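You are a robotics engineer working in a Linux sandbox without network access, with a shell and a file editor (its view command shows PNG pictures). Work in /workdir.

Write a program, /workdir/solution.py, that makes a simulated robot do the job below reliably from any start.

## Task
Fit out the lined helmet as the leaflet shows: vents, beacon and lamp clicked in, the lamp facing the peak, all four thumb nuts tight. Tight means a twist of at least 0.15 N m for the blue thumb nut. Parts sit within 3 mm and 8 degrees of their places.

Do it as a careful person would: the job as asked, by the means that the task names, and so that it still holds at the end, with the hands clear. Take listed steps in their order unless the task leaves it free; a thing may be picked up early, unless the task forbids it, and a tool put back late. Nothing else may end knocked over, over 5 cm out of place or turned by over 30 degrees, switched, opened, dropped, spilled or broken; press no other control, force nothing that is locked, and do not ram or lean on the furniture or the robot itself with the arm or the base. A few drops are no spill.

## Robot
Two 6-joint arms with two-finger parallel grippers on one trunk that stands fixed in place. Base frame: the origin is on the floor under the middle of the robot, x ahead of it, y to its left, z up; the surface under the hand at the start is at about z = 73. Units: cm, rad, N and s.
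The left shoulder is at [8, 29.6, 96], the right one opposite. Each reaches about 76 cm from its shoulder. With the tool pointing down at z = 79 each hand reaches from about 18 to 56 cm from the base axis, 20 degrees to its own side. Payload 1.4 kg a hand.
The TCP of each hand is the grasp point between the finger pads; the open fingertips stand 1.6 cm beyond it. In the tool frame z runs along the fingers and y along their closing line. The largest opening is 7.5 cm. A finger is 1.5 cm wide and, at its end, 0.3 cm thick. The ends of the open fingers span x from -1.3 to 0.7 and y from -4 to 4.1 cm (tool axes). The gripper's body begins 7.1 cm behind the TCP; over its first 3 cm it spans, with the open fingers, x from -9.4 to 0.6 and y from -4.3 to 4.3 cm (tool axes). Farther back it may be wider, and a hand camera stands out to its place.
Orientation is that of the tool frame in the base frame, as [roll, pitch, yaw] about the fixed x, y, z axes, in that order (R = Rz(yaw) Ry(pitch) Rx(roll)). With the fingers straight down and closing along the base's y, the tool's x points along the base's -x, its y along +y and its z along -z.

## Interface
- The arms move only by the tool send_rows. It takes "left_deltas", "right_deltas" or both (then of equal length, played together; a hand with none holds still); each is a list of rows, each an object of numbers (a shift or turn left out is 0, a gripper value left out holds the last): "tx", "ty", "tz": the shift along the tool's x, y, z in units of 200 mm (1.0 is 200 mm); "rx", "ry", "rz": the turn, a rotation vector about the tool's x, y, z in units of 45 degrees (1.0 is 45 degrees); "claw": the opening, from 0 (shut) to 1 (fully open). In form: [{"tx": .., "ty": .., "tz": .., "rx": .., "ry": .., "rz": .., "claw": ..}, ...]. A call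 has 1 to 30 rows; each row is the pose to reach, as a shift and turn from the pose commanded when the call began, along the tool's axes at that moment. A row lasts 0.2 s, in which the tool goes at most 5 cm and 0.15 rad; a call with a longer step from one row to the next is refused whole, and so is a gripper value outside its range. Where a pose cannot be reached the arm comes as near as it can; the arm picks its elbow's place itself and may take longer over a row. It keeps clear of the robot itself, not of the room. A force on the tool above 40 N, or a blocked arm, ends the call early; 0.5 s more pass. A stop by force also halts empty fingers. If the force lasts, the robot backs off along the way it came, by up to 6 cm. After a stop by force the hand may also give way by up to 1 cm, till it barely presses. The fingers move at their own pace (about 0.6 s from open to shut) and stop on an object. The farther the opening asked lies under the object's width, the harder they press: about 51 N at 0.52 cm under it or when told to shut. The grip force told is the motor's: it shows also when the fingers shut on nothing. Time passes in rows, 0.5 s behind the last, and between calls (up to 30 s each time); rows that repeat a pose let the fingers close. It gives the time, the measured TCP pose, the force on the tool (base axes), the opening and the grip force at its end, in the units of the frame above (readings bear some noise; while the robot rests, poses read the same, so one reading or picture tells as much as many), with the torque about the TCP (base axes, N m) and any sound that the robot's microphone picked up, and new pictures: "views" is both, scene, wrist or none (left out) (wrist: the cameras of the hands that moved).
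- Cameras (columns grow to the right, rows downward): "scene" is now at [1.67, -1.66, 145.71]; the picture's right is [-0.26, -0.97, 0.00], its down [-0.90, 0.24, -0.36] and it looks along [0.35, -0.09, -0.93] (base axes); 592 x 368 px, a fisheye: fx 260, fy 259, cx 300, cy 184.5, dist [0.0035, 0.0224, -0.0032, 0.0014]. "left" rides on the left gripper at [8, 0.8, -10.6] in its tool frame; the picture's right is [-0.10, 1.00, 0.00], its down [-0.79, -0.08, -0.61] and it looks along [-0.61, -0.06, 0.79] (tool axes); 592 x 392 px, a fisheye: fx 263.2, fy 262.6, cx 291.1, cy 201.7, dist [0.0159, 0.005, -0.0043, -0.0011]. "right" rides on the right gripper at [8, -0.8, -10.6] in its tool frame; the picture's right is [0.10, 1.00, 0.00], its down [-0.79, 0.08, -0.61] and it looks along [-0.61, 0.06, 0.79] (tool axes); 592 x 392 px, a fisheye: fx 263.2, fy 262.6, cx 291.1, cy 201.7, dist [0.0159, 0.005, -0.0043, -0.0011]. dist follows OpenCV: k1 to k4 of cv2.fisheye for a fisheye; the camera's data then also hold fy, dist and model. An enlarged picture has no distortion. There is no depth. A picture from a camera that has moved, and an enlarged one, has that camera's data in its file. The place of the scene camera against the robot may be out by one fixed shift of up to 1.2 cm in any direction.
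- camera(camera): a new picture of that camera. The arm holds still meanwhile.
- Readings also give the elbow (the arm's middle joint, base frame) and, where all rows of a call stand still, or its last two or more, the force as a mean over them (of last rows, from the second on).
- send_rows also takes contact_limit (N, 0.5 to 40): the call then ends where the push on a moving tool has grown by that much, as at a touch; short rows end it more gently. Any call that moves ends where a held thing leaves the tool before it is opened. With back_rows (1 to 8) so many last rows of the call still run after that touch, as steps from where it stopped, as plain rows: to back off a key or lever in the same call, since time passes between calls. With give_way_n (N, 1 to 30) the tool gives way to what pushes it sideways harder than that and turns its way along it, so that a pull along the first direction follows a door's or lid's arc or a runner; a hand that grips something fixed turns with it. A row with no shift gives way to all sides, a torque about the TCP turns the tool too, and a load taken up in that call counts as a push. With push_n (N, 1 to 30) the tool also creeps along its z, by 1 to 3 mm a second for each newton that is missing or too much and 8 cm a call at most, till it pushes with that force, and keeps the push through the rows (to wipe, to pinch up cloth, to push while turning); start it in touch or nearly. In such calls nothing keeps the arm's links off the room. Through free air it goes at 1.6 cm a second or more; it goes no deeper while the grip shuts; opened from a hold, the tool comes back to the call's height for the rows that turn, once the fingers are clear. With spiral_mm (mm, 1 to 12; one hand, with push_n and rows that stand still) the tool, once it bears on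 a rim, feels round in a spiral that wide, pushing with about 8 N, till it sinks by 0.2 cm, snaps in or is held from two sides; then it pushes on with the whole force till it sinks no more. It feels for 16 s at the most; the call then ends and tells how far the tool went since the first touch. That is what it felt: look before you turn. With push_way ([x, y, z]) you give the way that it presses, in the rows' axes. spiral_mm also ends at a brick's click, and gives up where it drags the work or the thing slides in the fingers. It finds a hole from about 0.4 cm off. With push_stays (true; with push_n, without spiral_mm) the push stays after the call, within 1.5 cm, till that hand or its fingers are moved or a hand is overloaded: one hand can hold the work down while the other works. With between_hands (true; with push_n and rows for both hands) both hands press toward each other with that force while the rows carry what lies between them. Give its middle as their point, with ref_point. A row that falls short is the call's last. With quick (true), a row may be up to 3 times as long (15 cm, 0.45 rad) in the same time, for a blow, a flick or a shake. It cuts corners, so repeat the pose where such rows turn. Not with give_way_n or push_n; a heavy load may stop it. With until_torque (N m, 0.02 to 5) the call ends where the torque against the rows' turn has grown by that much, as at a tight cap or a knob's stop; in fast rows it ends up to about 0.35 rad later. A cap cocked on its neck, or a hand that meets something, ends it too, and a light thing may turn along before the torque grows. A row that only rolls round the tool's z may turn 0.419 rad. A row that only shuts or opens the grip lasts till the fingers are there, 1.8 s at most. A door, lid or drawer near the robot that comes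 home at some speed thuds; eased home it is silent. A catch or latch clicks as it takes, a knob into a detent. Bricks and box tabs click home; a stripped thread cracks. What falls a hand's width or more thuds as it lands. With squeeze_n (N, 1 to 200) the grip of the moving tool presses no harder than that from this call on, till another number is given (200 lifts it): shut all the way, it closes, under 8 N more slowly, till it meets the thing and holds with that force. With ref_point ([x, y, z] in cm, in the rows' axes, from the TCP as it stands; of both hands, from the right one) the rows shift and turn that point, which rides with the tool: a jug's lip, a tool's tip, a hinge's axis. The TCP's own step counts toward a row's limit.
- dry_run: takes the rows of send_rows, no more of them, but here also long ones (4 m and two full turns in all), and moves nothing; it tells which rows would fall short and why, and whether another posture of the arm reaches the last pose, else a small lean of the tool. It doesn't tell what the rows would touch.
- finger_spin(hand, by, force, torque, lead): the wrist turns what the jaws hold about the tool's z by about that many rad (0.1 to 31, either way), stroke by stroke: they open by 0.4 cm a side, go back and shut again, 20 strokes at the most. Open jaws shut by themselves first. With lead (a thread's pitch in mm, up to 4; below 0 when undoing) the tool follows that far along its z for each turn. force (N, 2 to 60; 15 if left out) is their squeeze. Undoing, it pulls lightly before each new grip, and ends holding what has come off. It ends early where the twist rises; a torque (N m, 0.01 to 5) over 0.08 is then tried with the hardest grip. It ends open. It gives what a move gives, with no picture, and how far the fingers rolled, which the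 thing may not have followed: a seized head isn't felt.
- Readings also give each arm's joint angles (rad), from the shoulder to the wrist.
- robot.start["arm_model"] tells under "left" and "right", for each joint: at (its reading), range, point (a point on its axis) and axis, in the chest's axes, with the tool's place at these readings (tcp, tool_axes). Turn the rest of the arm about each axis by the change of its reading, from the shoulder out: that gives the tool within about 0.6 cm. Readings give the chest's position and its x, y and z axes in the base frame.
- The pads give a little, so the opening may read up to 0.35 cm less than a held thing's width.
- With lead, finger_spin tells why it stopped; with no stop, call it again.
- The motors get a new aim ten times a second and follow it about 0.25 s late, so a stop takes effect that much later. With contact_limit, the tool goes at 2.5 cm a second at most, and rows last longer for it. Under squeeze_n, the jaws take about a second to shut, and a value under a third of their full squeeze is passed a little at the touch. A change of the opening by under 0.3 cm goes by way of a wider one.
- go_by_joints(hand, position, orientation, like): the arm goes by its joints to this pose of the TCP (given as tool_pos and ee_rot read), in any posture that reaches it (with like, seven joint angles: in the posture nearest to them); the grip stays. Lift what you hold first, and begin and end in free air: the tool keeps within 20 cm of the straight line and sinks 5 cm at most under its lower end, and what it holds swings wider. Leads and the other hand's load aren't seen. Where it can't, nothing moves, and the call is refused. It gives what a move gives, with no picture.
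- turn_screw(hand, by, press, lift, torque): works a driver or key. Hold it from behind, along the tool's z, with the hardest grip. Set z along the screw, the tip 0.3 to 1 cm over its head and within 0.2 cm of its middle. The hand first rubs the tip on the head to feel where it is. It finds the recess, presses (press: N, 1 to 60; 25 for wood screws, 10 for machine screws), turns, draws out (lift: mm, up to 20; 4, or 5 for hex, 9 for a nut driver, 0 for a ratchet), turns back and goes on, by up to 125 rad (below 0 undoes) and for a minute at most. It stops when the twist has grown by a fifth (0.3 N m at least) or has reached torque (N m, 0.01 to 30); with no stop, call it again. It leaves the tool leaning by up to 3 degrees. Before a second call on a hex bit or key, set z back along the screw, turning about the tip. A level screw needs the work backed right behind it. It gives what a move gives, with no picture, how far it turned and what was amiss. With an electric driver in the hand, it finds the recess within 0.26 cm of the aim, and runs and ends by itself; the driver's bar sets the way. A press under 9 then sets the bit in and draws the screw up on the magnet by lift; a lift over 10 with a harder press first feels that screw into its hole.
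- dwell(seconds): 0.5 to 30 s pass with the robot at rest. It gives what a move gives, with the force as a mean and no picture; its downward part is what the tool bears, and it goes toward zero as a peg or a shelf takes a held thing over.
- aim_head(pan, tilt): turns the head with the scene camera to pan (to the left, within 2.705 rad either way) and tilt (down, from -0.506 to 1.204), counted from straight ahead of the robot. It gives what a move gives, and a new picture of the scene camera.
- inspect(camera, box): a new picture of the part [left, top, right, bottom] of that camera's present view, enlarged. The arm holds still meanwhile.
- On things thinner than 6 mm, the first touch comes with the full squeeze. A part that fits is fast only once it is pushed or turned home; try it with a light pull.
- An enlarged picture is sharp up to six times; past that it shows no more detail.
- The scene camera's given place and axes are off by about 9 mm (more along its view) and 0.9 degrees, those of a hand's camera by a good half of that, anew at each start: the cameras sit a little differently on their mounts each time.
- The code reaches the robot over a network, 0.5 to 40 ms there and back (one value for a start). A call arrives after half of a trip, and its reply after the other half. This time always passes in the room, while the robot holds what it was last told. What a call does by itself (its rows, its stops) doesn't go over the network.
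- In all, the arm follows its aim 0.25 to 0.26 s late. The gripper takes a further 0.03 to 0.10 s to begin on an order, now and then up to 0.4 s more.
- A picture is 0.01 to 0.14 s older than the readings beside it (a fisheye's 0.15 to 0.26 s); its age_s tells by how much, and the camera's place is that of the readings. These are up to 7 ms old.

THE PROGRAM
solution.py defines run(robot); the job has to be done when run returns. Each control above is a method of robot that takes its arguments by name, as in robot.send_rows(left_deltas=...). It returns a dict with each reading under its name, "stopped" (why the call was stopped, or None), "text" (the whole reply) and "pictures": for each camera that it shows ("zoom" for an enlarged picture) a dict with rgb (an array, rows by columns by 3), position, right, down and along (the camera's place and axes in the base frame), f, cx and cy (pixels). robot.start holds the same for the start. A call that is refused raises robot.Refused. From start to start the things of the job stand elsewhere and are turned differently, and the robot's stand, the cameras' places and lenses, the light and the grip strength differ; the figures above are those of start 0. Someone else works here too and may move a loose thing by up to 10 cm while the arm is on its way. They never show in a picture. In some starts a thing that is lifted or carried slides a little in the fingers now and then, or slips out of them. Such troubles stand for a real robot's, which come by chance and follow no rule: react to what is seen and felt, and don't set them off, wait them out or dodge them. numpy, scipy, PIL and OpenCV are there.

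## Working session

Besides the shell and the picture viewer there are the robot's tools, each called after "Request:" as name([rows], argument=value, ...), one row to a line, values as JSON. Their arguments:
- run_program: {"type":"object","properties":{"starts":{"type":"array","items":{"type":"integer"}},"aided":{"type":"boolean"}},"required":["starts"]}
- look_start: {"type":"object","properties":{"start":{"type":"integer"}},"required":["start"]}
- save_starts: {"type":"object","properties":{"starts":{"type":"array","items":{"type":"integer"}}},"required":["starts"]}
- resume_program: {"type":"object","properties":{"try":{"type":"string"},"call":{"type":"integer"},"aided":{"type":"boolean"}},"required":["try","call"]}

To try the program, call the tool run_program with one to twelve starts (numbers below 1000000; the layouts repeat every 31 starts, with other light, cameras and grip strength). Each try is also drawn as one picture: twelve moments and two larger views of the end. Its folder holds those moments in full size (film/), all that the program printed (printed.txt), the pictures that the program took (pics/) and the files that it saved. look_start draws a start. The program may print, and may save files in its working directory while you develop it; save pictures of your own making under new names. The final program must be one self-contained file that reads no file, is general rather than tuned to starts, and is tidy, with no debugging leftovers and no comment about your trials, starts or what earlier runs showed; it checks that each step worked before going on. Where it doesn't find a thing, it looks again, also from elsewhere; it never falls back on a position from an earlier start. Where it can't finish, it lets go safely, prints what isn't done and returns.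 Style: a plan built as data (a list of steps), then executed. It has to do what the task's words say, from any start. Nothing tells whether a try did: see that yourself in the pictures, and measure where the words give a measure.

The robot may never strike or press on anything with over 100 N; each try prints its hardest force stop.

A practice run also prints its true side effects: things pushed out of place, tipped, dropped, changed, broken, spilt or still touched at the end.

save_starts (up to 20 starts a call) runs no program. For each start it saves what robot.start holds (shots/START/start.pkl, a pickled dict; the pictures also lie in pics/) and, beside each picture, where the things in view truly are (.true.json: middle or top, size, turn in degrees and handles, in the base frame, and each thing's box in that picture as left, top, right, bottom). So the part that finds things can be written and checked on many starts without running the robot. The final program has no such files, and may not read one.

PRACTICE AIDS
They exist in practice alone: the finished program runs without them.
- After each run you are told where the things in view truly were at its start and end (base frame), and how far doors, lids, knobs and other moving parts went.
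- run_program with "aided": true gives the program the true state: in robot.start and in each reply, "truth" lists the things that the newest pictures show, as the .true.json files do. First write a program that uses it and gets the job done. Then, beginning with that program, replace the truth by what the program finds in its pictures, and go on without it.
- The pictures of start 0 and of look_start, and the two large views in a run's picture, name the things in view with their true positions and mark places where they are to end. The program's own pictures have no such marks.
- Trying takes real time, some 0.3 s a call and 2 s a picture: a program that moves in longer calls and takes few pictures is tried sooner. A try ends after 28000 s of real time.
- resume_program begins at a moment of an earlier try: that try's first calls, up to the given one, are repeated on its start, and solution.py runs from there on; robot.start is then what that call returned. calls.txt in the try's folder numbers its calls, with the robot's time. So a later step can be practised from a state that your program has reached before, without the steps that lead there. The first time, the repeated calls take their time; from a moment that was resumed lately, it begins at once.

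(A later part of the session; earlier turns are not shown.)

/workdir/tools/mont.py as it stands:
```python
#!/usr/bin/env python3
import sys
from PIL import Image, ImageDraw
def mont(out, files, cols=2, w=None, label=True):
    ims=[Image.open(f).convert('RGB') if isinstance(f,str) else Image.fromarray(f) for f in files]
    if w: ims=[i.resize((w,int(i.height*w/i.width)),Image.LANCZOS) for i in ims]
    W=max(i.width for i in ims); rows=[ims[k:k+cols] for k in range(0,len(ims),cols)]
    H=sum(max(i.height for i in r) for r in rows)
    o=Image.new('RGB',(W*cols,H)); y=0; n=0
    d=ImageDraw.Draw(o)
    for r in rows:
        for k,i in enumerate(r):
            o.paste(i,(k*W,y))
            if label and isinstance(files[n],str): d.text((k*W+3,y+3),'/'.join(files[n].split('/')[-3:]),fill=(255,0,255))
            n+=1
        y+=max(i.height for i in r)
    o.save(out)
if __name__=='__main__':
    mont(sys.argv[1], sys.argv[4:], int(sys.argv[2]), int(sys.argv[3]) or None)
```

Request:
run_program(starts=[1,2,3,7,9,11,12,13,14,15])

```text
start 1: the program ran to its end; ended at 127 s after 112 calls; force stops 0; side effects: none; picture: runs/019_start1/film.png
truly, at the start (base frame, cm): lamp rail middle [43.5, -53.1, 73.4], turned -10.0 degrees; helmet peak middle [59.5, -33.8, 75.7], turned -169.0 degrees; vent plug middle [35.2, 19.9, 75.1], turned 125.0 degrees; vent plug middle [69.0, 7.3, 73.9], turned 12.0 degrees; vent plug middle [48.6, 32.9, 73.9], turned 46.0 degrees; red beacon middle [49.0, 27.1, 75.8], turned 8.0 degrees; blue thumb nut middle [32.4, -43.6, 73.7], turned -141.0 degrees; blue thumb nut middle [38.5, -9.0, 74.9], turned 109.0 degrees; blue thumb nut middle [32.3, -9.0, 73.7], turned -23.0 degrees; blue thumb nut middle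 [33.6, -33.4, 73.7], turned -161.0 degrees; helmet lamp middle [49.6, 12.7, 76.1], turned 164.0 degrees; lined helmet middle [52.5, -5.0, 81.9], turned -90.0 degrees; helmet kit board middle [50.0, -7.0, 74.4], turned -90.0 degrees
truly, at the end (base frame, cm): lamp rail middle [43.5, -53.1, 73.4], turned -10.0 degrees; helmet peak middle [59.5, -33.8, 75.7], turned -169.0 degrees; vent plug middle [35.2, 19.9, 75.1], turned 125.0 degrees; vent plug middle [69.0, 7.3, 73.9], turned 12.0 degrees; vent plug middle [48.6, 32.9, 73.9], turned 46.0 degrees; red beacon middle [49.0, 27.1, 75.8], turned 8.0 degrees; blue thumb nut middle [32.4, -43.6, 73.7], turned -141.0 degrees; blue thumb nut middle [38.5, -9.0, 74.9], turned 109.0 degrees; blue thumb nut middle [32.3, -9.0, 73.7], turned -23.0 degrees; blue thumb nut middle [33.6, -33.4, 73.7], turned -161.0 degrees; helmet lamp middle [49.6, 12.7, 76.1], turned 164.0 degrees

start 2: the program ran to its end; ended at 119 s after 98 calls; force stops 0; side effects: none; picture: runs/019_start2/film.png
truly, at the start (base frame, cm): lamp rail middle [37.6, -44.9, 74.6], turned -116.0 degrees; helmet peak middle [49.8, -38.1, 75.7], turned -178.0 degrees; vent plug middle [54.7, 32.7, 73.9], turned 73.0 degrees; vent plug middle [64.4, -1.1, 73.9], turned 84.0 degrees; vent plug middle [64.4, 16.9, 73.9], turned -62.0 degrees; vent plug middle [63.8, 28.8, 73.9], turned 148.0 degrees; red beacon middle [34.4, 20.6, 75.6], turned 91.0 degrees; blue thumb nut middle [26.4, -36.7, 73.7], turned 54.0 degrees; blue thumb nut middle [31.6, -24.6, 74.9], turned -90.0 degrees; blue thumb nut middle [31.4, -15.7, 74.9], turned 13.0 degrees; helmet lamp middle [31.6, 7.1, 76.1], turned 8.0 degrees; lined helmet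 middle [47.5, -5.0, 81.9], turned -90.0 degrees; helmet kit board middle [45.0, -7.0, 74.4], turned -90.0 degrees
truly, at the end (base frame, cm): lamp rail middle [37.6, -44.9, 74.6], turned -116.0 degrees; helmet peak middle [49.8, -38.1, 75.7], turned -178.0 degrees; vent plug middle [54.7, 32.7, 73.9], turned 73.0 degrees; vent plug middle [64.4, -1.1, 73.9], turned 84.0 degrees; vent plug middle [64.4, 16.9, 73.9], turned -62.0 degrees; vent plug middle [63.8, 28.8, 73.9], turned 148.0 degrees; red beacon middle [34.4, 20.6, 75.6], turned 91.0 degrees; blue thumb nut middle [26.4, -36.7, 73.7], turned 54.0 degrees; blue thumb nut middle [63.0, -12.7, 73.7], turned 126.0 degrees; blue thumb nut middle [31.6, -24.6, 74.9], turned -90.0 degrees; blue thumb nut middle [31.4, -15.7, 74.9], turned 13.0 degrees; helmet lamp middle [31.6, 7.1, 76.1], turned 8.0 degrees; lined helmet middle [47.5, -5.0, 81.9], turned -90.0 degrees

start 3: the program ran to its end; ended at 125 s after 106 calls; force stops 0; side effects: none; picture: runs/019_start3/film.png
truly, at the start (base frame, cm): lamp rail middle [33.4, -15.1, 74.6], turned 94.0 degrees; helmet peak middle [52.5, -28.2, 75.7], turned -90.0 degrees; vent plug middle [34.1, 26.7, 75.1], turned -142.0 degrees; vent plug middle [26.6, 3.7, 73.9], turned 11.0 degrees; vent plug middle [37.2, 20.7, 75.3], turned -51.0 degrees; red beacon middle [35.7, 37.5, 74.7], turned 142.0 degrees; blue thumb nut middle [28.1, -2.4, 73.7], turned 131.0 degrees; blue thumb nut middle [26.6, -33.2, 73.7], turned -111.0 degrees; blue thumb nut middle [43.6, -41.2, 74.1], turned -18.0 degrees; helmet lamp middle [30.0, 21.5, 76.1], turned -171.0 degrees; lined helmet middle [47.5, 0.0, 81.9], turned -90.0 degrees; helmet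 kit board middle [45.0, -2.0, 74.4], turned -90.0 degrees
truly, at the end (base frame, cm): lamp rail middle [33.4, -15.1, 74.6], turned 94.0 degrees; helmet peak middle [52.5, -28.2, 75.7], turned -90.0 degrees; vent plug middle [62.2, 31.0, 73.9], turned -70.0 degrees; vent plug middle [34.1, 26.7, 75.1], turned -142.0 degrees; vent plug middle [26.6, 3.7, 73.9], turned 11.0 degrees; vent plug middle [37.2, 20.7, 75.3], turned -51.0 degrees; red beacon middle [35.7, 37.5, 74.7], turned 142.0 degrees; blue thumb nut middle [28.1, -2.4, 73.7], turned 131.0 degrees; blue thumb nut middle [26.6, -33.2, 73.7], turned -111.0 degrees; blue thumb nut middle [43.6, -41.2, 74.1], turned -18.0 degrees; helmet lamp middle [30.0, 21.5, 76.1], turned -171.0 degrees

start 7: the program ran to its end; ended at 186 s after 131 calls; force stops 0; side effects: none; picture: runs/019_start7/film.png
truly, at the start (base frame, cm): lamp rail middle [52.0, -40.8, 73.4], turned 140.0 degrees; helmet peak middle [52.0, -19.8, 75.7], turned 162.0 degrees; vent plug middle [63.3, 35.9, 73.9], turned 116.0 degrees; vent plug middle [30.4, 17.2, 75.1], turned 3.0 degrees; vent plug middle [39.0, 42.0, 74.3], turned 7.0 degrees; red beacon middle [53.5, 46.2, 74.4], turned -151.0 degrees; blue thumb nut middle [31.6, -30.2, 74.9], turned 37.0 degrees; blue thumb nut middle [39.6, -12.4, 74.9], turned -154.0 degrees; blue thumb nut middle [29.0, -35.5, 73.7], turned -174.0 degrees; blue thumb nut middle [40.3, -22.4, 74.9], turned 35.0 degrees; helmet lamp middle [34.7, 32.1, 76.1], turned 10.0 degrees; lined helmet middle [47.5, 5.0, 81.9], turned -90.0 degrees; helmet kit board middle [45.0, 3.0, 74.4], turned -90.0 degrees
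truly, at the end (base frame, cm): lamp rail middle [52.0, -40.8, 73.4], turned 140.0 degrees; helmet peak middle [52.0, -19.8, 75.7], turned 162.0 degrees; vent plug middle [63.3, 35.9, 73.9], turned 116.0 degrees; vent plug middle [62.5, 9.7, 73.9], turned 88.0 degrees; vent plug middle [30.4, 17.2, 75.1], turned 3.0 degrees; vent plug middle [39.0, 42.0, 74.3], turned 7.0 degrees; red beacon middle [53.5, 46.2, 74.4], turned -151.0 degrees; blue thumb nut middle [31.6, -30.2, 74.9], turned 37.0 degrees; blue thumb nut middle [39.6, -12.4, 74.9], turned -154.0 degrees; blue thumb nut middle [29.0, -35.5, 73.7], turned -174.0 degrees; blue thumb nut middle [40.3, -22.4, 74.9], turned 35.0 degrees; helmet lamp middle [34.7, 32.1, 76.1], turned 10.0 degrees; lined helmet middle [47.5, 5.0, 81.9], turned -90.0 degrees

start 9: the program ran to its end; ended at 124 s after 104 calls; force stops 0; side effects: none; picture: runs/019_start9/film.png
truly, at the start (base frame, cm): lamp rail middle [54.4, -35.4, 74.6], turned 32.0 degrees; helmet peak middle [55.0, -20.9, 75.7], turned -46.0 degrees; vent plug middle [45.4, 25.8, 75.3], turned -5.0 degrees; vent plug middle [35.6, 29.5, 75.1], turned -120.0 degrees; vent plug middle [44.3, 40.7, 75.1], turned 23.0 degrees; red beacon middle [73.2, 38.5, 74.4], turned -93.0 degrees; blue thumb nut middle [38.0, -7.0, 74.9], turned -74.0 degrees; blue thumb nut middle [33.0, -33.3, 73.7], turned 84.0 degrees; blue thumb nut middle [46.0, -32.6, 74.9], turned 155.0 degrees; blue thumb nut middle [36.4, -37.4, 73.7], turned -164.0 degrees; helmet lamp middle [32.5, 16.6, 74.9], turned -15.0 degrees; lined helmet middle [52.5, 5.0, 81.9], turned -90.0 degrees; helmet kit board middle [50.0, 3.0, 74.4], turned -90.0 degrees
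truly, at the end (base frame, cm): lamp rail middle [54.4, -35.4, 74.6], turned 32.0 degrees; helmet peak middle [55.0, -20.9, 75.7], turned -46.0 degrees; vent plug middle [45.4, 25.8, 75.3], turned -5.0 degrees; vent plug middle [35.6, 29.5, 75.1], turned -120.0 degrees; vent plug middle [44.3, 40.7, 75.1], turned 23.0 degrees; red beacon middle [73.2, 38.5, 74.4], turned -93.0 degrees; blue thumb nut middle [38.0, -7.0, 74.9], turned -74.0 degrees; blue thumb nut middle [33.0, -33.3, 73.7], turned 84.0 degrees; blue thumb nut middle [46.0, -32.6, 74.9], turned 155.0 degrees; blue thumb nut middle [36.4, -37.4, 73.7], turned -164.0 degrees; helmet lamp middle [32.5, 16.6, 74.9], turned -15.0 degrees

start 11: the program ran to its end; ended at 132 s after 113 calls; force stops 0; side effects: none; picture: runs/019_start11/film.png
truly, at the start (base frame, cm): lamp rail middle [44.0, -40.9, 74.5], turned -60.0 degrees; helmet peak middle [56.7, -35.9, 75.7], turned -13.0 degrees; vent plug middle [45.2, 39.6, 73.9], turned 107.0 degrees; vent plug middle [70.1, 18.9, 73.9], turned 73.0 degrees; vent plug middle [69.6, 33.4, 74.3], turned 81.0 degrees; vent plug middle [49.0, 23.5, 75.1], turned 150.0 degrees; red beacon middle [51.3, 38.9, 74.7], turned 89.0 degrees; blue thumb nut middle [43.8, -17.6, 74.9], turned 176.0 degrees; blue thumb nut middle [36.5, -18.0, 74.9], turned 86.0 degrees; blue thumb nut middle [38.8, -11.9, 74.9], turned 134.0 degrees; helmet lamp middle [39.9, 23.5, 76.1], turned 74.0 degrees
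truly, at the end (base frame, cm): lamp rail middle [44.0, -40.9, 74.5], turned -60.0 degrees; helmet peak middle [56.7, -35.9, 75.7], turned -13.0 degrees; vent plug middle [45.2, 39.6, 73.9], turned 107.0 degrees; vent plug middle [70.1, 18.9, 73.9], turned 73.0 degrees; vent plug middle [69.6, 33.4, 74.3], turned 81.0 degrees; vent plug middle [49.0, 23.5, 75.1], turned 150.0 degrees; red beacon middle [51.3, 38.9, 74.7], turned 89.0 degrees; blue thumb nut middle [43.8, -17.6, 74.9], turned 176.0 degrees; blue thumb nut middle [64.7, -21.9, 74.9], turned -15.0 degrees; blue thumb nut middle [36.5, -18.0, 74.9], turned 86.0 degrees; blue thumb nut middle [38.8, -11.9, 74.9], turned 134.0 degrees; helmet lamp middle [39.9, 23.5, 76.1], turned 74.0 degrees

start 12: the program ran to its end; ended at 160 s after 119 calls; force stops 0; side effects: none; picture: runs/019_start12/film.png
truly, at the start (base frame, cm): lamp rail middle [32.0, -39.0, 74.6], turned -90.0 degrees; helmet peak middle [42.9, -37.1, 75.7], turned -167.0 degrees; vent plug middle [52.1, 20.7, 73.9], turned 177.0 degrees; vent plug middle [51.4, -15.9, 73.9], turned 4.0 degrees; vent plug middle [21.1, 10.0, 75.1], turned 94.0 degrees; vent plug middle [52.0, 0.6, 73.9], turned -28.0 degrees; red beacon middle [65.8, 14.2, 74.7], turned -33.0 degrees; blue thumb nut middle [17.7, -41.7, 73.7], turned 100.0 degrees; blue thumb nut middle [36.0, -49.1, 74.9], turned -87.0 degrees; blue thumb nut middle [19.4, -53.2, 73.7], turned 156.0 degrees; blue thumb nut middle [21.1, -26.8, 74.9], turned 13.0 degrees; helmet lamp middle [20.5, 15.1, 76.1], turned -69.0 degrees; lined helmet middle [37.5, -10.0, 81.9], turned -90.0 degrees; helmet kit board middle [35.0, -12.0, 74.4], turned -90.0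 degrees; helmet leaflet middle [65.9, -35.7, 86.3], turned -87.0 degrees
truly, at the end (base frame, cm): lamp rail middle [32.0, -39.0, 74.6], turned -90.0 degrees; helmet peak middle [42.9, -37.1, 75.7], turned -167.0 degrees; vent plug middle [52.1, 20.7, 73.9], turned 177.0 degrees; vent plug middle [21.1, 10.0, 75.1], turned 94.0 degrees; vent plug middle [52.0, 0.6, 73.9], turned -28.0 degrees; red beacon middle [65.8, 14.2, 74.7], turned -35.0 degrees; blue thumb nut middle [36.0, -49.1, 74.9], turned -87.0 degrees; blue thumb nut middle [19.4, -53.2, 73.7], turned 156.0 degrees; blue thumb nut middle [21.1, -26.8, 74.9], turned 13.0 degrees; helmet lamp middle [20.5, 15.1, 76.1], turned -69.0 degrees; lined helmet middle [37.5, -10.0, 81.9], turned -90.0 degrees; helmet kit board middle [35.0, -12.0, 74.4], turned -90.0 degrees

start 13: the program ran to its end; ended at 155 s after 116 calls; force stops 0; side effects: none; picture: runs/019_start13/film.png
truly, at the start (base frame, cm): lamp rail middle [25.7, -29.4, 74.6], turned 42.0 degrees; helmet peak middle [43.5, -10.4, 75.7], turned -93.0 degrees; vent plug middle [24.2, 34.0, 75.1], turned 102.0 degrees; vent plug middle [22.3, 38.8, 75.1], turned 167.0 degrees; vent plug middle [45.2, 27.6, 75.1], turned 94.0 degrees; vent plug middle [36.6, 30.1, 75.1], turned 88.0 degrees; red beacon middle [21.3, 45.2, 75.9], turned 167.0 degrees; blue thumb nut middle [17.2, 3.4, 73.7], turned -92.0 degrees; blue thumb nut middle [16.7, -28.4, 73.7], turned -92.0 degrees; blue thumb nut middle [21.2, -17.5, 74.9], turned -178.0 degrees; blue thumb nut middle [36.6, -32.2, 73.7], turned -54.0 degrees; helmet lamp middle [53.0, 42.3, 74.9], turned -86.0 degrees; lined helmet middle [37.5, 10.0, 81.9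], turned -90.0 degrees; helmet leaflet middle [72.7, -16.2, 86.3], turned -106.0 degrees; helmet kit board middle [35.0, 8.0, 74.4], turned -90.0 degrees
truly, at the end (base frame, cm): lamp rail middle [25.7, -29.4, 74.6], turned 42.0 degrees; helmet peak middle [43.5, -10.4, 75.7], turned -93.0 degrees; vent plug middle [24.2, 34.0, 75.1], turned 102.0 degrees; vent plug middle [22.3, 38.8, 75.1], turned 167.0 degrees; vent plug middle [45.2, 27.6, 75.1], turned 94.0 degrees; vent plug middle [36.6, 30.1, 75.1], turned 88.0 degrees; red beacon middle [21.3, 45.2, 75.9], turned 167.0 degrees; blue thumb nut middle [17.2, 3.4, 73.7], turned -92.0 degrees; blue thumb nut middle [16.7, -28.4, 73.7], turned -92.0 degrees; blue thumb nut middle [21.2, -17.5, 74.9], turned -178.0 degrees; blue thumb nut middle [36.6, -32.2, 73.7], turned -54.0 degrees; helmet lamp middle [53.0, 42.3, 74.9], turned -86.0 degrees; lined helmet middle [37.5, 10.0, 81.9], turned -90.0 degrees; helmet kit board middle [35.0, 8.0, 74.4], turned -90.0 degrees

start 14: the program ran to its end; ended at 133 s after 112 calls; force stops 0; side effects: none; picture: runs/019_start14/film.png
truly, at the start (base frame, cm): lamp rail middle [38.7, -44.1, 74.3], turned 112.0 degrees; helmet peak middle [62.5, -38.2, 75.7], turned -90.0 degrees; vent plug middle [69.4, 20.4, 75.1], turned 171.0 degrees; vent plug middle [55.0, 13.3, 75.5], turned -91.0 degrees; vent plug middle [74.3, -0.9, 73.9], turned 177.0 degrees; vent plug middle [50.4, 8.4, 75.1], turned 27.0 degrees; red beacon middle [53.8, 24.6, 75.9], turned -132.0 degrees; blue thumb nut middle [46.5, -39.1, 74.9], turned -8.0 degrees; blue thumb nut middle [48.5, -47.6, 74.9], turned 108.0 degrees; blue thumb nut middle [42.2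, -23.5, 74.9], turned 110.0 degrees; blue thumb nut middle [60.9, -46.5, 74.9], turned -152.0 degrees; helmet lamp middle [36.5, -7.1, 74.7], turned -87.0 degrees; lined helmet middle [57.5, -10.0, 81.9], turned -90.0 degrees; helmet kit board middle [55.0, -12.0, 74.4], turned -90.0 degrees
truly, at the end (base frame, cm): lamp rail middle [38.7, -44.1, 74.3], turned 112.0 degrees; helmet peak middle [62.5, -38.2, 75.7], turned -90.0 degrees; vent plug middle [69.4, 20.4, 75.1], turned 171.0 degrees; vent plug middle [55.0, 13.3, 75.5], turned -91.0 degrees; vent plug middle [74.3, -0.9, 73.9], turned 177.0 degrees; vent plug middle [50.4, 8.4, 75.1], turned 27.0 degrees; red beacon middle [53.8, 24.6, 75.9], turned -132.0 degrees; blue thumb nut middle [46.5, -39.1, 74.9], turned -8.0 degrees; blue thumb nut middle [48.5, -47.6, 74.9], turned 108.0 degrees; blue thumb nut middle [42.2, -23.5, 74.9], turned 110.0 degrees; blue thumb nut middle [60.9, -46.5, 74.9], turned -152.0 degrees; helmet lamp middle [36.5, -7.1, 74.7], turned -87.0 degrees

start 15: the program ran to its end; ended at 156 s after 113 calls; force stops 0; side effects: none; picture: runs/019_start15/film.png
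truly, at the start (base frame, cm): lamp rail middle [31.8, -42.0, 74.3], turned -88.0 degrees; helmet peak middle [43.4, -35.0, 75.7], turned -158.0 degrees; vent plug middle [23.2, 25.8, 75.1], turned 164.0 degrees; vent plug middle [27.2, 39.8, 73.9], turned -109.0 degrees; vent plug middle [23.1, 34.8, 75.1], turned -88.0 degrees; red beacon middle [36.1, 37.6, 74.7], turned 75.0 degrees; blue thumb nut middle [24.2, -10.0, 74.9], turned -100.0 degrees; blue thumb nut middle [42.3, -21.9, 74.9], turned -114.0 degrees; blue thumb nut middle [37.0, -24.1, 74.9], turned -177.0 degrees; blue thumb nut middle [23.4, -16.2, 74.9], turned 91.0 degrees; helmet lamp middle [30.6, 20.0, 76.1], turned 88.0 degrees; lined helmet middle [37.5, 0.0, 81.9], turned -90.0 degrees; helmet kit board middle [35.0, -2.0, 74.4], turned -90.0 degrees
truly, at the end (base frame, cm): lamp rail middle [31.8, -42.0, 74.3], turned -88.0 degrees; helmet peak middle [43.4, -35.0, 75.7], turned -158.0 degrees; vent plug middle [23.2, 25.8, 75.1], turned 164.0 degrees; vent plug middle [27.2, 39.8, 73.9], turned -109.0 degrees; vent plug middle [23.1, 34.8, 75.1], turned -88.0 degrees; vent plug middle [51.5, -4.1, 73.9], turned -172.0 degrees; red beacon middle [36.1, 37.6, 74.7], turned 75.0 degrees; blue thumb nut middle [24.2, -10.0, 74.9], turned -100.0 degrees; blue thumb nut middle [42.3, -21.9, 74.9], turned -114.0 degrees; blue thumb nut middle [37.0, -24.1, 74.9], turned -177.0 degrees; blue thumb nut middle [23.4, -16.2, 74.9], turned 91.0 degrees; helmet lamp middle [30.6, 20.0, 76.1], turned 88.0 degrees; lined helmet middle [37.5, 0.0, 81.9], turned -90.0 degrees
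```

```bash
cd /workdir && ls runs | tail -20 && wc -l src/*.py
```

```text
010_start15
011_start15
012_start15
013_start15
014_start15
015_start15
016_start15
017_start15
018_start15
018_start4
019_start1
019_start11
019_start12
019_start13
019_start14
019_start15
019_start2
019_start3
019_start7
019_start9
   96 src/a_geometry.py
   85 src/b_shapes.py
   93 src/base0.py
  164 src/c_things.py
  205 src/d_vision.py
  282 src/e_arm.py
  351 src/f_bench.py
  174 src/g_plan.py
  118 src/h_skills.py
  160 src/i_fitting.py
   98 src/j_job.py
 1826 total
```

```bash
cd /workdir && cat dev/t8.py && cat tools/lg.sh && cat tools/off.py && cat tools/build.py
```

```text
def run(robot):
    robot=Spy(robot); b=Bench(robot)
    for step in PLAN[:3]:
        if not carry_out(b,step): return
    save((b,3))
    for k in KIT:
        try:
            while b.missing(k): log('SEARCH',k.name); search(b,k)
        except Trouble as e: print(e)
    b.park(); save((b,3))
    for k in KIT:
        s=[s.details[1] for s in PLAN[3:] if s.details[0] is k][0]
        for t in b.lying_about(k): plan_transfer(b,t,s)
    log('FIN')
#!/bin/bash
# lg.sh 018_start4 [regex] [from] [to]
awk -v a=${3:-0} -v b=${4:-99999} '{n=substr($1,2)+0; if($1!~/^\[/)n=m; m=n; if(n>=a&&n<=b)print}' /workdir/runs/$1/log.txt | grep -E "${2:-PRINT|STOP|CRASH|STROKE|END|calib|FIN|thud|reach}" | sed -E 's/ t[0-9]+ c[0-9]+\]/]/; s/ +/ /g; s/\[ /[/g; s/ \]/]/g; s/([ [-])0\.([0-9])/\1.\2/g; s/thumb nut/nut/g' | cut -c1-${W:-200}
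import sys,glob,pickle,time; sys.path.insert(0,'/workdir/tools')
exec(compile(''.join(open(f).read() for f in sorted(glob.glob('/workdir/src/[a-z]_*.py'))),'/workdir/solution.py','exec'))
from mont import mont
np.set_printoptions(suppress=True,precision=2,linewidth=200,legacy='1.25')
class Fake: start=pickle.load(open('/workdir/shots/0/start.pkl','rb'))
def restore(path,robot=None):
    K={k.name:k for k in (VENT,BEACON,NUT,LAMP,RAIL,PEAK)}
    class U(pickle.Unpickler):
        def persistent_load(s,n): return robot if n=='robot' else globals()[n[6:]] if n.startswith('class ') else K[n]
    return U(open(path,'rb')).load()[0]
def pit(T): return round(np.arctan2(-T[2,0],-T[2,2])/DEG)
#!/usr/bin/env python3
"""build.py [dev files... | runs/X/ckN.pkl[:stop]]: concatenates src/[a-z]_*.py (+ dev wrappers) into solution.py"""
import sys,glob
s=''.join(open(f).read() for f in sorted(glob.glob('/workdir/src/[a-z]_*.py'))).rstrip('\n')+'\n'
for f in sys.argv[1:]:
    if '.pkl' in f: p,_,n=f.partition(':'); s+=f'\nRESUME="/workdir/{p}"; STOP={n or None}\n'
    else: s+='\n\n'+open(f'/workdir/dev/{f}.py').read()
compile(s,'solution.py','exec'); open('/workdir/solution.py','w').write(s); print(len(s.splitlines()),'lines')
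```

```bash
cd /workdir && cat src/a_*.py src/b_*.py src/c_*.py
```

```text
"""Fits out the lined helmet: vents, beacon, rail, peak, four thumb nuts and lamp.

Lengths are in cm. Places are given in the bench frame: its origin is on the table under the
middle of the helmet, z is up and the peak points along -y. Poses are 4 x 4 matrices.
"""
import copy
from dataclasses import dataclass
from functools import cache
from itertools import product

import cv2
import numpy as np
from numpy.linalg import inv, norm
from scipy.optimize import least_squares
from scipy.spatial import ConvexHull
from scipy.spatial.transform import Rotation

# ---------------------------------------------------------------------------- geometry

X, Y, Z = np.eye(3)
DEG = np.pi / 180


class Trouble(Exception):
    """A move or a look did not work out; the step may be tried anew."""


def rot(vector):
    """Rotation matrices of rotation vectors."""
    vector = np.asarray(vector, float)
    return Rotation.from_rotvec(vector.reshape(-1, 3)).as_matrix().reshape(vector.shape + (3,))


def about(axis, degrees):
    """Rotation matrices about one axis."""
    return rot(np.multiply.outer(np.radians(degrees), axis))


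def rotvec(matrix):
    return Rotation.from_matrix(matrix).as_rotvec()


def pose(place=(0, 0, 0), turn=np.eye(3)):
    place = np.asarray(place, float)
    result = np.zeros(np.broadcast_shapes(place.shape[:-1], turn.shape[:-2]) + (4, 4))
    result[..., :3, :3], result[..., :3, 3], result[..., 3, 3] = turn, place, 1
    return result


def carry(frame, points):
    """Points of a frame, as seen from outside it."""
    points = np.asarray(points, float)
    if points.ndim == 1:
        return frame[..., :3, :3] @ points + frame[..., :3, 3]
    return points @ np.swapaxes(frame[..., :3, :3], -1, -2) + frame[..., None, :3, 3]


def shifted(frame, shift):
    return pose(frame[..., :3, 3] + shift, frame[..., :3, :3])


def nudged(frame, step):
    """A pose shifted, and turned about its own origin, by six numbers."""
    return pose(frame[..., :3, 3] + step[..., :3], rot(step[..., 3:]) @ frame[..., :3, :3])


def step_between(start, end):
    """The six numbers that nudge one pose into another."""
    return np.r_[end[:3, 3] - start[:3, 3], rotvec(end[:3, :3] @ start[:3, :3].T)]


def unit(vector):
    return vector / (norm(vector, axis=-1, keepdims=True) + 1e-12)


def angle(a, b):
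    return np.arccos(np.clip((unit(a) * unit(b)).sum(-1), -1, 1))


def tipped(start, end):
    """The least turn that takes one direction to another."""
    return rot(unit(np.cross(start, end)) * angle(start, end))


def ramp(value, low, high):
    return np.clip((value - low) / (high - low), 0, 1)


def ball(middle, radius):
    return middle + radius * unit(np.array(list(product((-1, 0, 1), repeat=3))))


def circle(count):
    return about(Z, np.arange(count) * 360 / count) @ X


# ---------------------------------------------------------------------------- shapes

class Solid:
    """A convex piece of a thing. One without a colour only hides what lies behind it."""

    def __init__(self, colour, points):
        hull = ConvexHull(points)
        self.colour, self.points = colour, hull.points[hull.vertices]
        self.faces = np.unique(hull.equations.round(5), axis=0)
        self.bounds = self.points.min(0), self.points.max(0)
        self.is_mark = hull.volume < 0.02 * hull.area

    def moved(self, frame):
        other = copy.copy(self)
        other.points, other.faces = carry(frame, self.points), self.faces @ inv(frame)
        other.bounds = other.points.min(0), other.points.max(0)
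        return other


def moved(shape, frame):
    return [solid.moved(frame) for solid in shape]


def lathe(colour, *profile, at=(0, 0, 0)):
    """A round solid through pairs of radius and height."""
    return Solid(colour, np.concatenate([circle(36) * r + Z * z + at for r, z in profile]))


def box(*spans, colour=None):
    return Solid(colour, np.array(list(product(*spans)), float))


def slab(colour, half_x, half_y, low, high, corner, at=(0, 0, 0)):
    """A box with rounded upright edges."""
    rim = about(Z, np.arange(7.5, 360, 15)) @ X
    rim = rim * corner + np.sign(rim) * (half_x - corner, half_y - corner, 0) + at
    return Solid(colour, np.r_[rim + Z * low, rim + Z * high])


def cushion(colour, half, corner, at):
    """A box with all edges rounded."""
    ball = unit(np.array([way for way in product((-1, -1e-3, 1e-3, 1), repeat=3) if norm(way) > 0.5]))
    return Solid(colour, ball * corner + np.sign(ball) * (np.array(half) - corner) + at)


def discs(at, *rings, way=1):
    """Flat round marks on a face, as pairs of colour and radius from the outside in."""
    return [lathe(colour, (r, 0), (r, way * 0.003 * (k + 1)), at=at) for k, (colour, r) in enumerate(rings)]


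def first_hits(shape, eye, rays):
    """For each unit ray the number of the first solid that it meets (-1 for none), and how far off."""
    first, depth = np.full(len(rays), -1), np.full(len(rays), np.inf)
    for number, solid in enumerate(shape):
        sights = unit(solid.points - eye)
        middle = sights.mean(0)
        near = np.flatnonzero(rays @ middle >= (sights @ middle).min())
        if not len(near):
            continue
        slope = rays[near] @ solid.faces[:, :3].T + 1e-12
        reach = -(solid.faces[:, :3] @ eye + solid.faces[:, 3]) / slope
        enter, leave = np.where(slope < 0, reach, 0).max(1), np.where(slope > 0, reach, np.inf).min(1)
        hit = (enter < leave) & (enter < depth[near])
        first[near[hit]], depth[near[hit]] = number, enter[hit]
    return first, depth


def clearances(shape, points, radii, enough=4.0):
    """How far balls stay from a shape, up to what is enough."""
    flat, sizes = points.reshape(-1, 3), np.broadcast_to(radii, points.shape[:-1]).ravel()
    least = np.full(len(flat), enough, float)
    lows, highs = (np.ascontiguousarray(flat.T) + sign * (sizes + enough) for sign in (-1, 1))
    lowest, highest = lows.min(1, initial=np.inf), highs.max(1, initial=-np.inf)
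    for solid in shape:
        low, high = solid.bounds
        if solid.is_mark or (high < lowest).any() or (low > highest).any():
            continue
        near = np.flatnonzero(((lows < high[:, None]) & (highs > low[:, None])).all(0))
        for first in range(0, len(near), 4000):
            some = near[first:first + 4000]
            away = (solid.faces[:, :3] @ flat[some].T + solid.faces[:, 3:]).max(0)
            least[some] = np.minimum(least[some], away - sizes[some])
    return least.reshape(points.shape[:-1])


# ---------------------------------------------------------------------------- the kit and the bench

@dataclass
class Grip:
    """Two opposite sides by which a part can be held.

    The fingertips stay within the band, a span of heights in the part.
    """
    centre: tuple
    closing: np.ndarray
    width: float
    band: tuple = (-9, 9)
    fits: bool = True
    cost: float = 0


class Kind:
    """A sort of part. Its own origin lies in the face that comes to rest on the helmet.

    Spins are the turns about z that leave it the same, rests the ways in which it lies on a
    table, the first of them upright, and leans other ways in which it may be propped up.
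    """

    def __init__(self, name, colour, shape, grips, spins, rests, leans=()):
        self.name, self.colour, self.shape, self.grips = name, colour, shape, grips
        self.spins, self.rests, self.is_round = about(Z, spins), np.array(rests), len(spins) > 2
        self.points = np.concatenate([solid.points for solid in shape])
        self.hull = Solid(None, self.points)
        self.middle = (self.points.min(0) + self.points.max(0)) / 2
        self.radius = norm(self.points - self.middle, axis=1).max()
        faces = shape[0].faces
        self.partings = np.array([faces[(solid.points @ faces[:, :3].T + faces[:, 3]).min(0).argmax()]
                                  for solid in shape])
        self.turns = [turn for rest in [*rests, *leans] for turn in self.headings(rest)]

    def headings(self, rest, step=15):
        """A way of lying, turned every way on the table."""
        if self.is_round and abs(rest[2, 2]) > 0.999:
            return rest[None]
        return about(Z, range(0, 360, step)) @ rest

    def like(self, turn, other):
        """Of all turns that look the same as one, the nearest to another."""
        if self.is_round:
            return tipped(other[:, 2], turn[:, 2]) @ other
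        return max(turn @ self.spins, key=lambda spun: np.trace(spun.T @ other))

    def difference(self, turn, other):
        return norm(rotvec(self.like(turn, other) @ other.T))

    def topple(self, turn):
        """The least turn that brings the part to rest on a flat surface."""
        ups = self.rests[:, 2]
        if self.is_round:
            ups = np.c_[np.outer(norm(ups[:, :2], axis=1), unit(turn[2, :2])), ups[:, 2]]
        return tipped(turn @ ups[(ups @ turn[2]).argmax()], Z)

    def lying(self, turn, under):
        """The pose of the part on a surface, with its middle over a point of that surface."""
        return pose(under - np.r_[(turn @ self.middle)[:2], (self.points @ turn[2]).min()], turn)


@dataclass(eq=False)
class Thing:
    kind: Kind
    frame: np.ndarray
    picture: object = None

    @property
    def middle(self):
        return carry(self.frame, self.kind.middle)

    @property
    def shape(self):
        return moved(self.kind.shape, self.frame)

    @property
    def hull(self):
        return self.kind.hull.moved(self.frame)


def peak_shape():
    def plate(points):
        return Solid("white", np.r_[points, points - 0.01 * Z])

    shape = []
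    for y in (3.8, -3.8):
        shape += [lathe(None, (1.1, 0), (1.1, 1.2), at=(0, y, 0)), *discs((0, y, 1.2), ("white", 1.1), ("dark", 0.28))]
    s = np.linspace(-1, 1, 11)
    front = np.c_[8.5 - 2.05 * s ** 2 - 1.85 * s ** 4, 5.9 * s, np.full(11, 0.29)]
    shape.append(plate(np.r_[front, [(1.1, 4.8, 1.2), (1.1, -4.8, 1.2)]]))
    wing = np.array([(-0.08, 7.23, 0.35), (0.75, 6, 0.85), (4.6, 5.9, 0.29), (3.4, 4.9, 0.7), (1.1, 4.8, 1.2)])
    shape += [plate(points * (1, side, 1)) for side in (1, -1) for points in (wing[:4], wing[1:])]
    return shape + [cushion("white", (2.25, 0.66, 1.1), 0.15, (3.6, 0, 1.85))]


ROUND = range(0, 360, 15)
VENT = Kind(
    "vent", "orange",
    [lathe("orange", (1.3, 0), (1.3, 0.95), (1.14, 1.1)), lathe("orange", (0.8, 0), (0.8, -0.68), (0.66, -0.8)),
     *discs((0, 0, 1.1), ("dark", 0.98), ("orange", 0.75), ("dark", 0.53), ("orange", 0.3))],
    [Grip((0, 0, 0.5), Y, 2.6, band=(0.2, 0.8)), Grip((0, 0, 0.15), Z, 1.9, fits=False)],
    ROUND, about(Y, [0, 54, 90, 180]), about(Y, [22, 120, 152]))
BEACON = Kind(
    "beacon", "red",
    [lathe("dark", (1.4, 0), (1.4, 1.11)), lathe("dark", (0.6, 0), (0.6, -0.68), (0.48, -0.8)),
     lathe("red", (1.3, 1.11), (1.24, 1.9), (0.96, 2.35), (0.72, 2.52), (0, 2.61))],
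    [Grip((0, 0, 0.6), Y, 2.8, band=(0.2, 1.3))],
    ROUND, about(Y, [0, 42, 90]), about(Y, [20, 68, 104, 130, 158, 180]))
NUT = Kind(
    "thumb nut", "blue",
    [lathe("blue", (1.07, 0.4), (1.07, 1.42)), lathe("blue", (0.74, 0), (0.74, 0.4)),
     lathe("bright blue", (1.04, 1.49), (1.04, 1.5)), *discs((0, 0, 1.5), ("dark", 0.28)),
     *discs((0, 0, 0), ("dark", 0.36), way=-1)],
    [Grip((0, 0, 0.9), Y, 2.2, band=(0.35, 1.2)), Grip((0, 0, 0.75), Z, 1.5, fits=False)],
    ROUND, about(Y, [0, 90, 48, 180]), about(Y, [22, 120, 152]))
LAMP = Kind(
    "lamp", "yellow",
    [cushion("yellow", (1.58, 1.7, 1.5), 0.37, (-0.15, 0, 1.5)),
     box((-0.98, 0.98), (-0.58, 0.58), (-0.79, 0), colour="dark"),
     *moved([lathe("dark", (1.29, 1.43), (1.29, 2.13)), *discs((0, 0, 2.13), ("white", 1.08))],
            pose((0, 0, 1.56), about(Y, 90)))],
    [Grip((0, 0, 1.4), Y, 3.4), Grip((0.2, 0, 1.55), X, 3.85), Grip((0, 0, 1.1), Z, 3.8, fits=False)],
    [0], [*about(Y, [0, 90, 180, -90]), *about(X, [90, -90])], [*about(Y, [45, -50]), *about(X, [40, -40])])
RAIL = Kind(
    "rail", "white",
    [slab(None, 5.6, 1.6, 0, 0.88, 0.6), slab("white", 5.58, 1.59, 0.88, 0.89, 0.6),
     box((-1.02, 1.02), (-0.7, 0.7), (0.89, 0.893), colour="dark")],
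    [Grip((x, 0, 0.45), Y, 3.2, band=(0.22, 0.68)) for x in (0, 2, -2)],
    [0, 180], [np.eye(3)], about(Y, [12]))
PEAK = Kind(
    "peak", "white", peak_shape(),
    [Grip((3.2, 0, 2), Y, 1.45, band=(1.45, 9)), Grip((3.75, 0, 2), X, 4.9, band=(1.5, 9), cost=2.5)],
    [0], [np.eye(3)])
KIT = {VENT: 4, BEACON: 1, NUT: 4, LAMP: 1, PEAK: 1, RAIL: 1}

SOCKET_HEIGHT = 14.2
CROWN = np.array([0, 0, SOCKET_HEIGHT])
SOCKETS = [(x, y, 1.0) for x in (5.2, -5.2) for y in (-2.8, 3.2)] + [(0, 9.4, 0.8)]
STUDS = [(0, 4.2, 14.8, 16.6), (0, -4.2, 14.8, 16.6), (3.8, -9, 13, 15.1), (-3.8, -9, 13, 15.1)]


def helmet_shape():
    dome = [circle(24) * (10.7, 13.4, 0) * np.cos(up) + Z * (1.2 + 13 * np.sin(up)) for up in np.linspace(0, 1.5, 8)]
    shape = [Solid(None, np.concatenate(dome)), lathe(None, (1.7, 8), (1.7, SOCKET_HEIGHT), at=(0, 9.4, 0))]
    shape += [slab(None, 1.7, 4.7, 9, SOCKET_HEIGHT, 1.69, at=(x, 0.2, 0)) for x in (5.2, -5.2)]
    for x, y, ring in SOCKETS:
        shape += discs((x, y, SOCKET_HEIGHT), ("white", ring + 0.085), ("dark", ring - 0.085))
    for x, y, foot, tip in STUDS:
        shape += [lathe(None, (1.1, 7), (1.1, foot), at=(x, y, 0)), lathe(None, (0.27, foot), (0.27, tip), at=(x, y, 0))]
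    return shape


HELMET = helmet_shape()
BOARD_X, BOARD_Y, BOARD_TOP = (-17.5, 12.5), (-40, 36), 1.2
TABLE_X, TABLE_Y = (-22.5, 57.5), (-62, 58)
SURFACES = [box(TABLE_X, (TABLE_Y[0] - 40, TABLE_Y[1]), (-10, 0)), box(BOARD_X, BOARD_Y, (-5, BOARD_TOP)),
            box((-1.9, 9.2), (22.2, 33.2), (-5, 2.8)), box((-10.3, -5.3), (22.2, 33.2), (-5, 2.8))]
PEGS = [lathe(None, (0.9, 0), (0.9, 3.2), at=(x, y, 0)) for x in (8.9, -8.9) for y in (9.3, -9.3)]
WALLS = [box((-90, 90), (TABLE_Y[1], 90), (-10, 150)), box((TABLE_X[1], 90), (-150, 90), (-10, 150))]
LEAFLET_FACE = np.array([(-9.65, 21, 0), (-9.65, -21, 0), (0, -21, 26.5), (0, 21, 26.5)])
LEAFLET = Solid(None, np.r_[LEAFLET_FACE, LEAFLET_FACE * (-1, 1, 1)])
```

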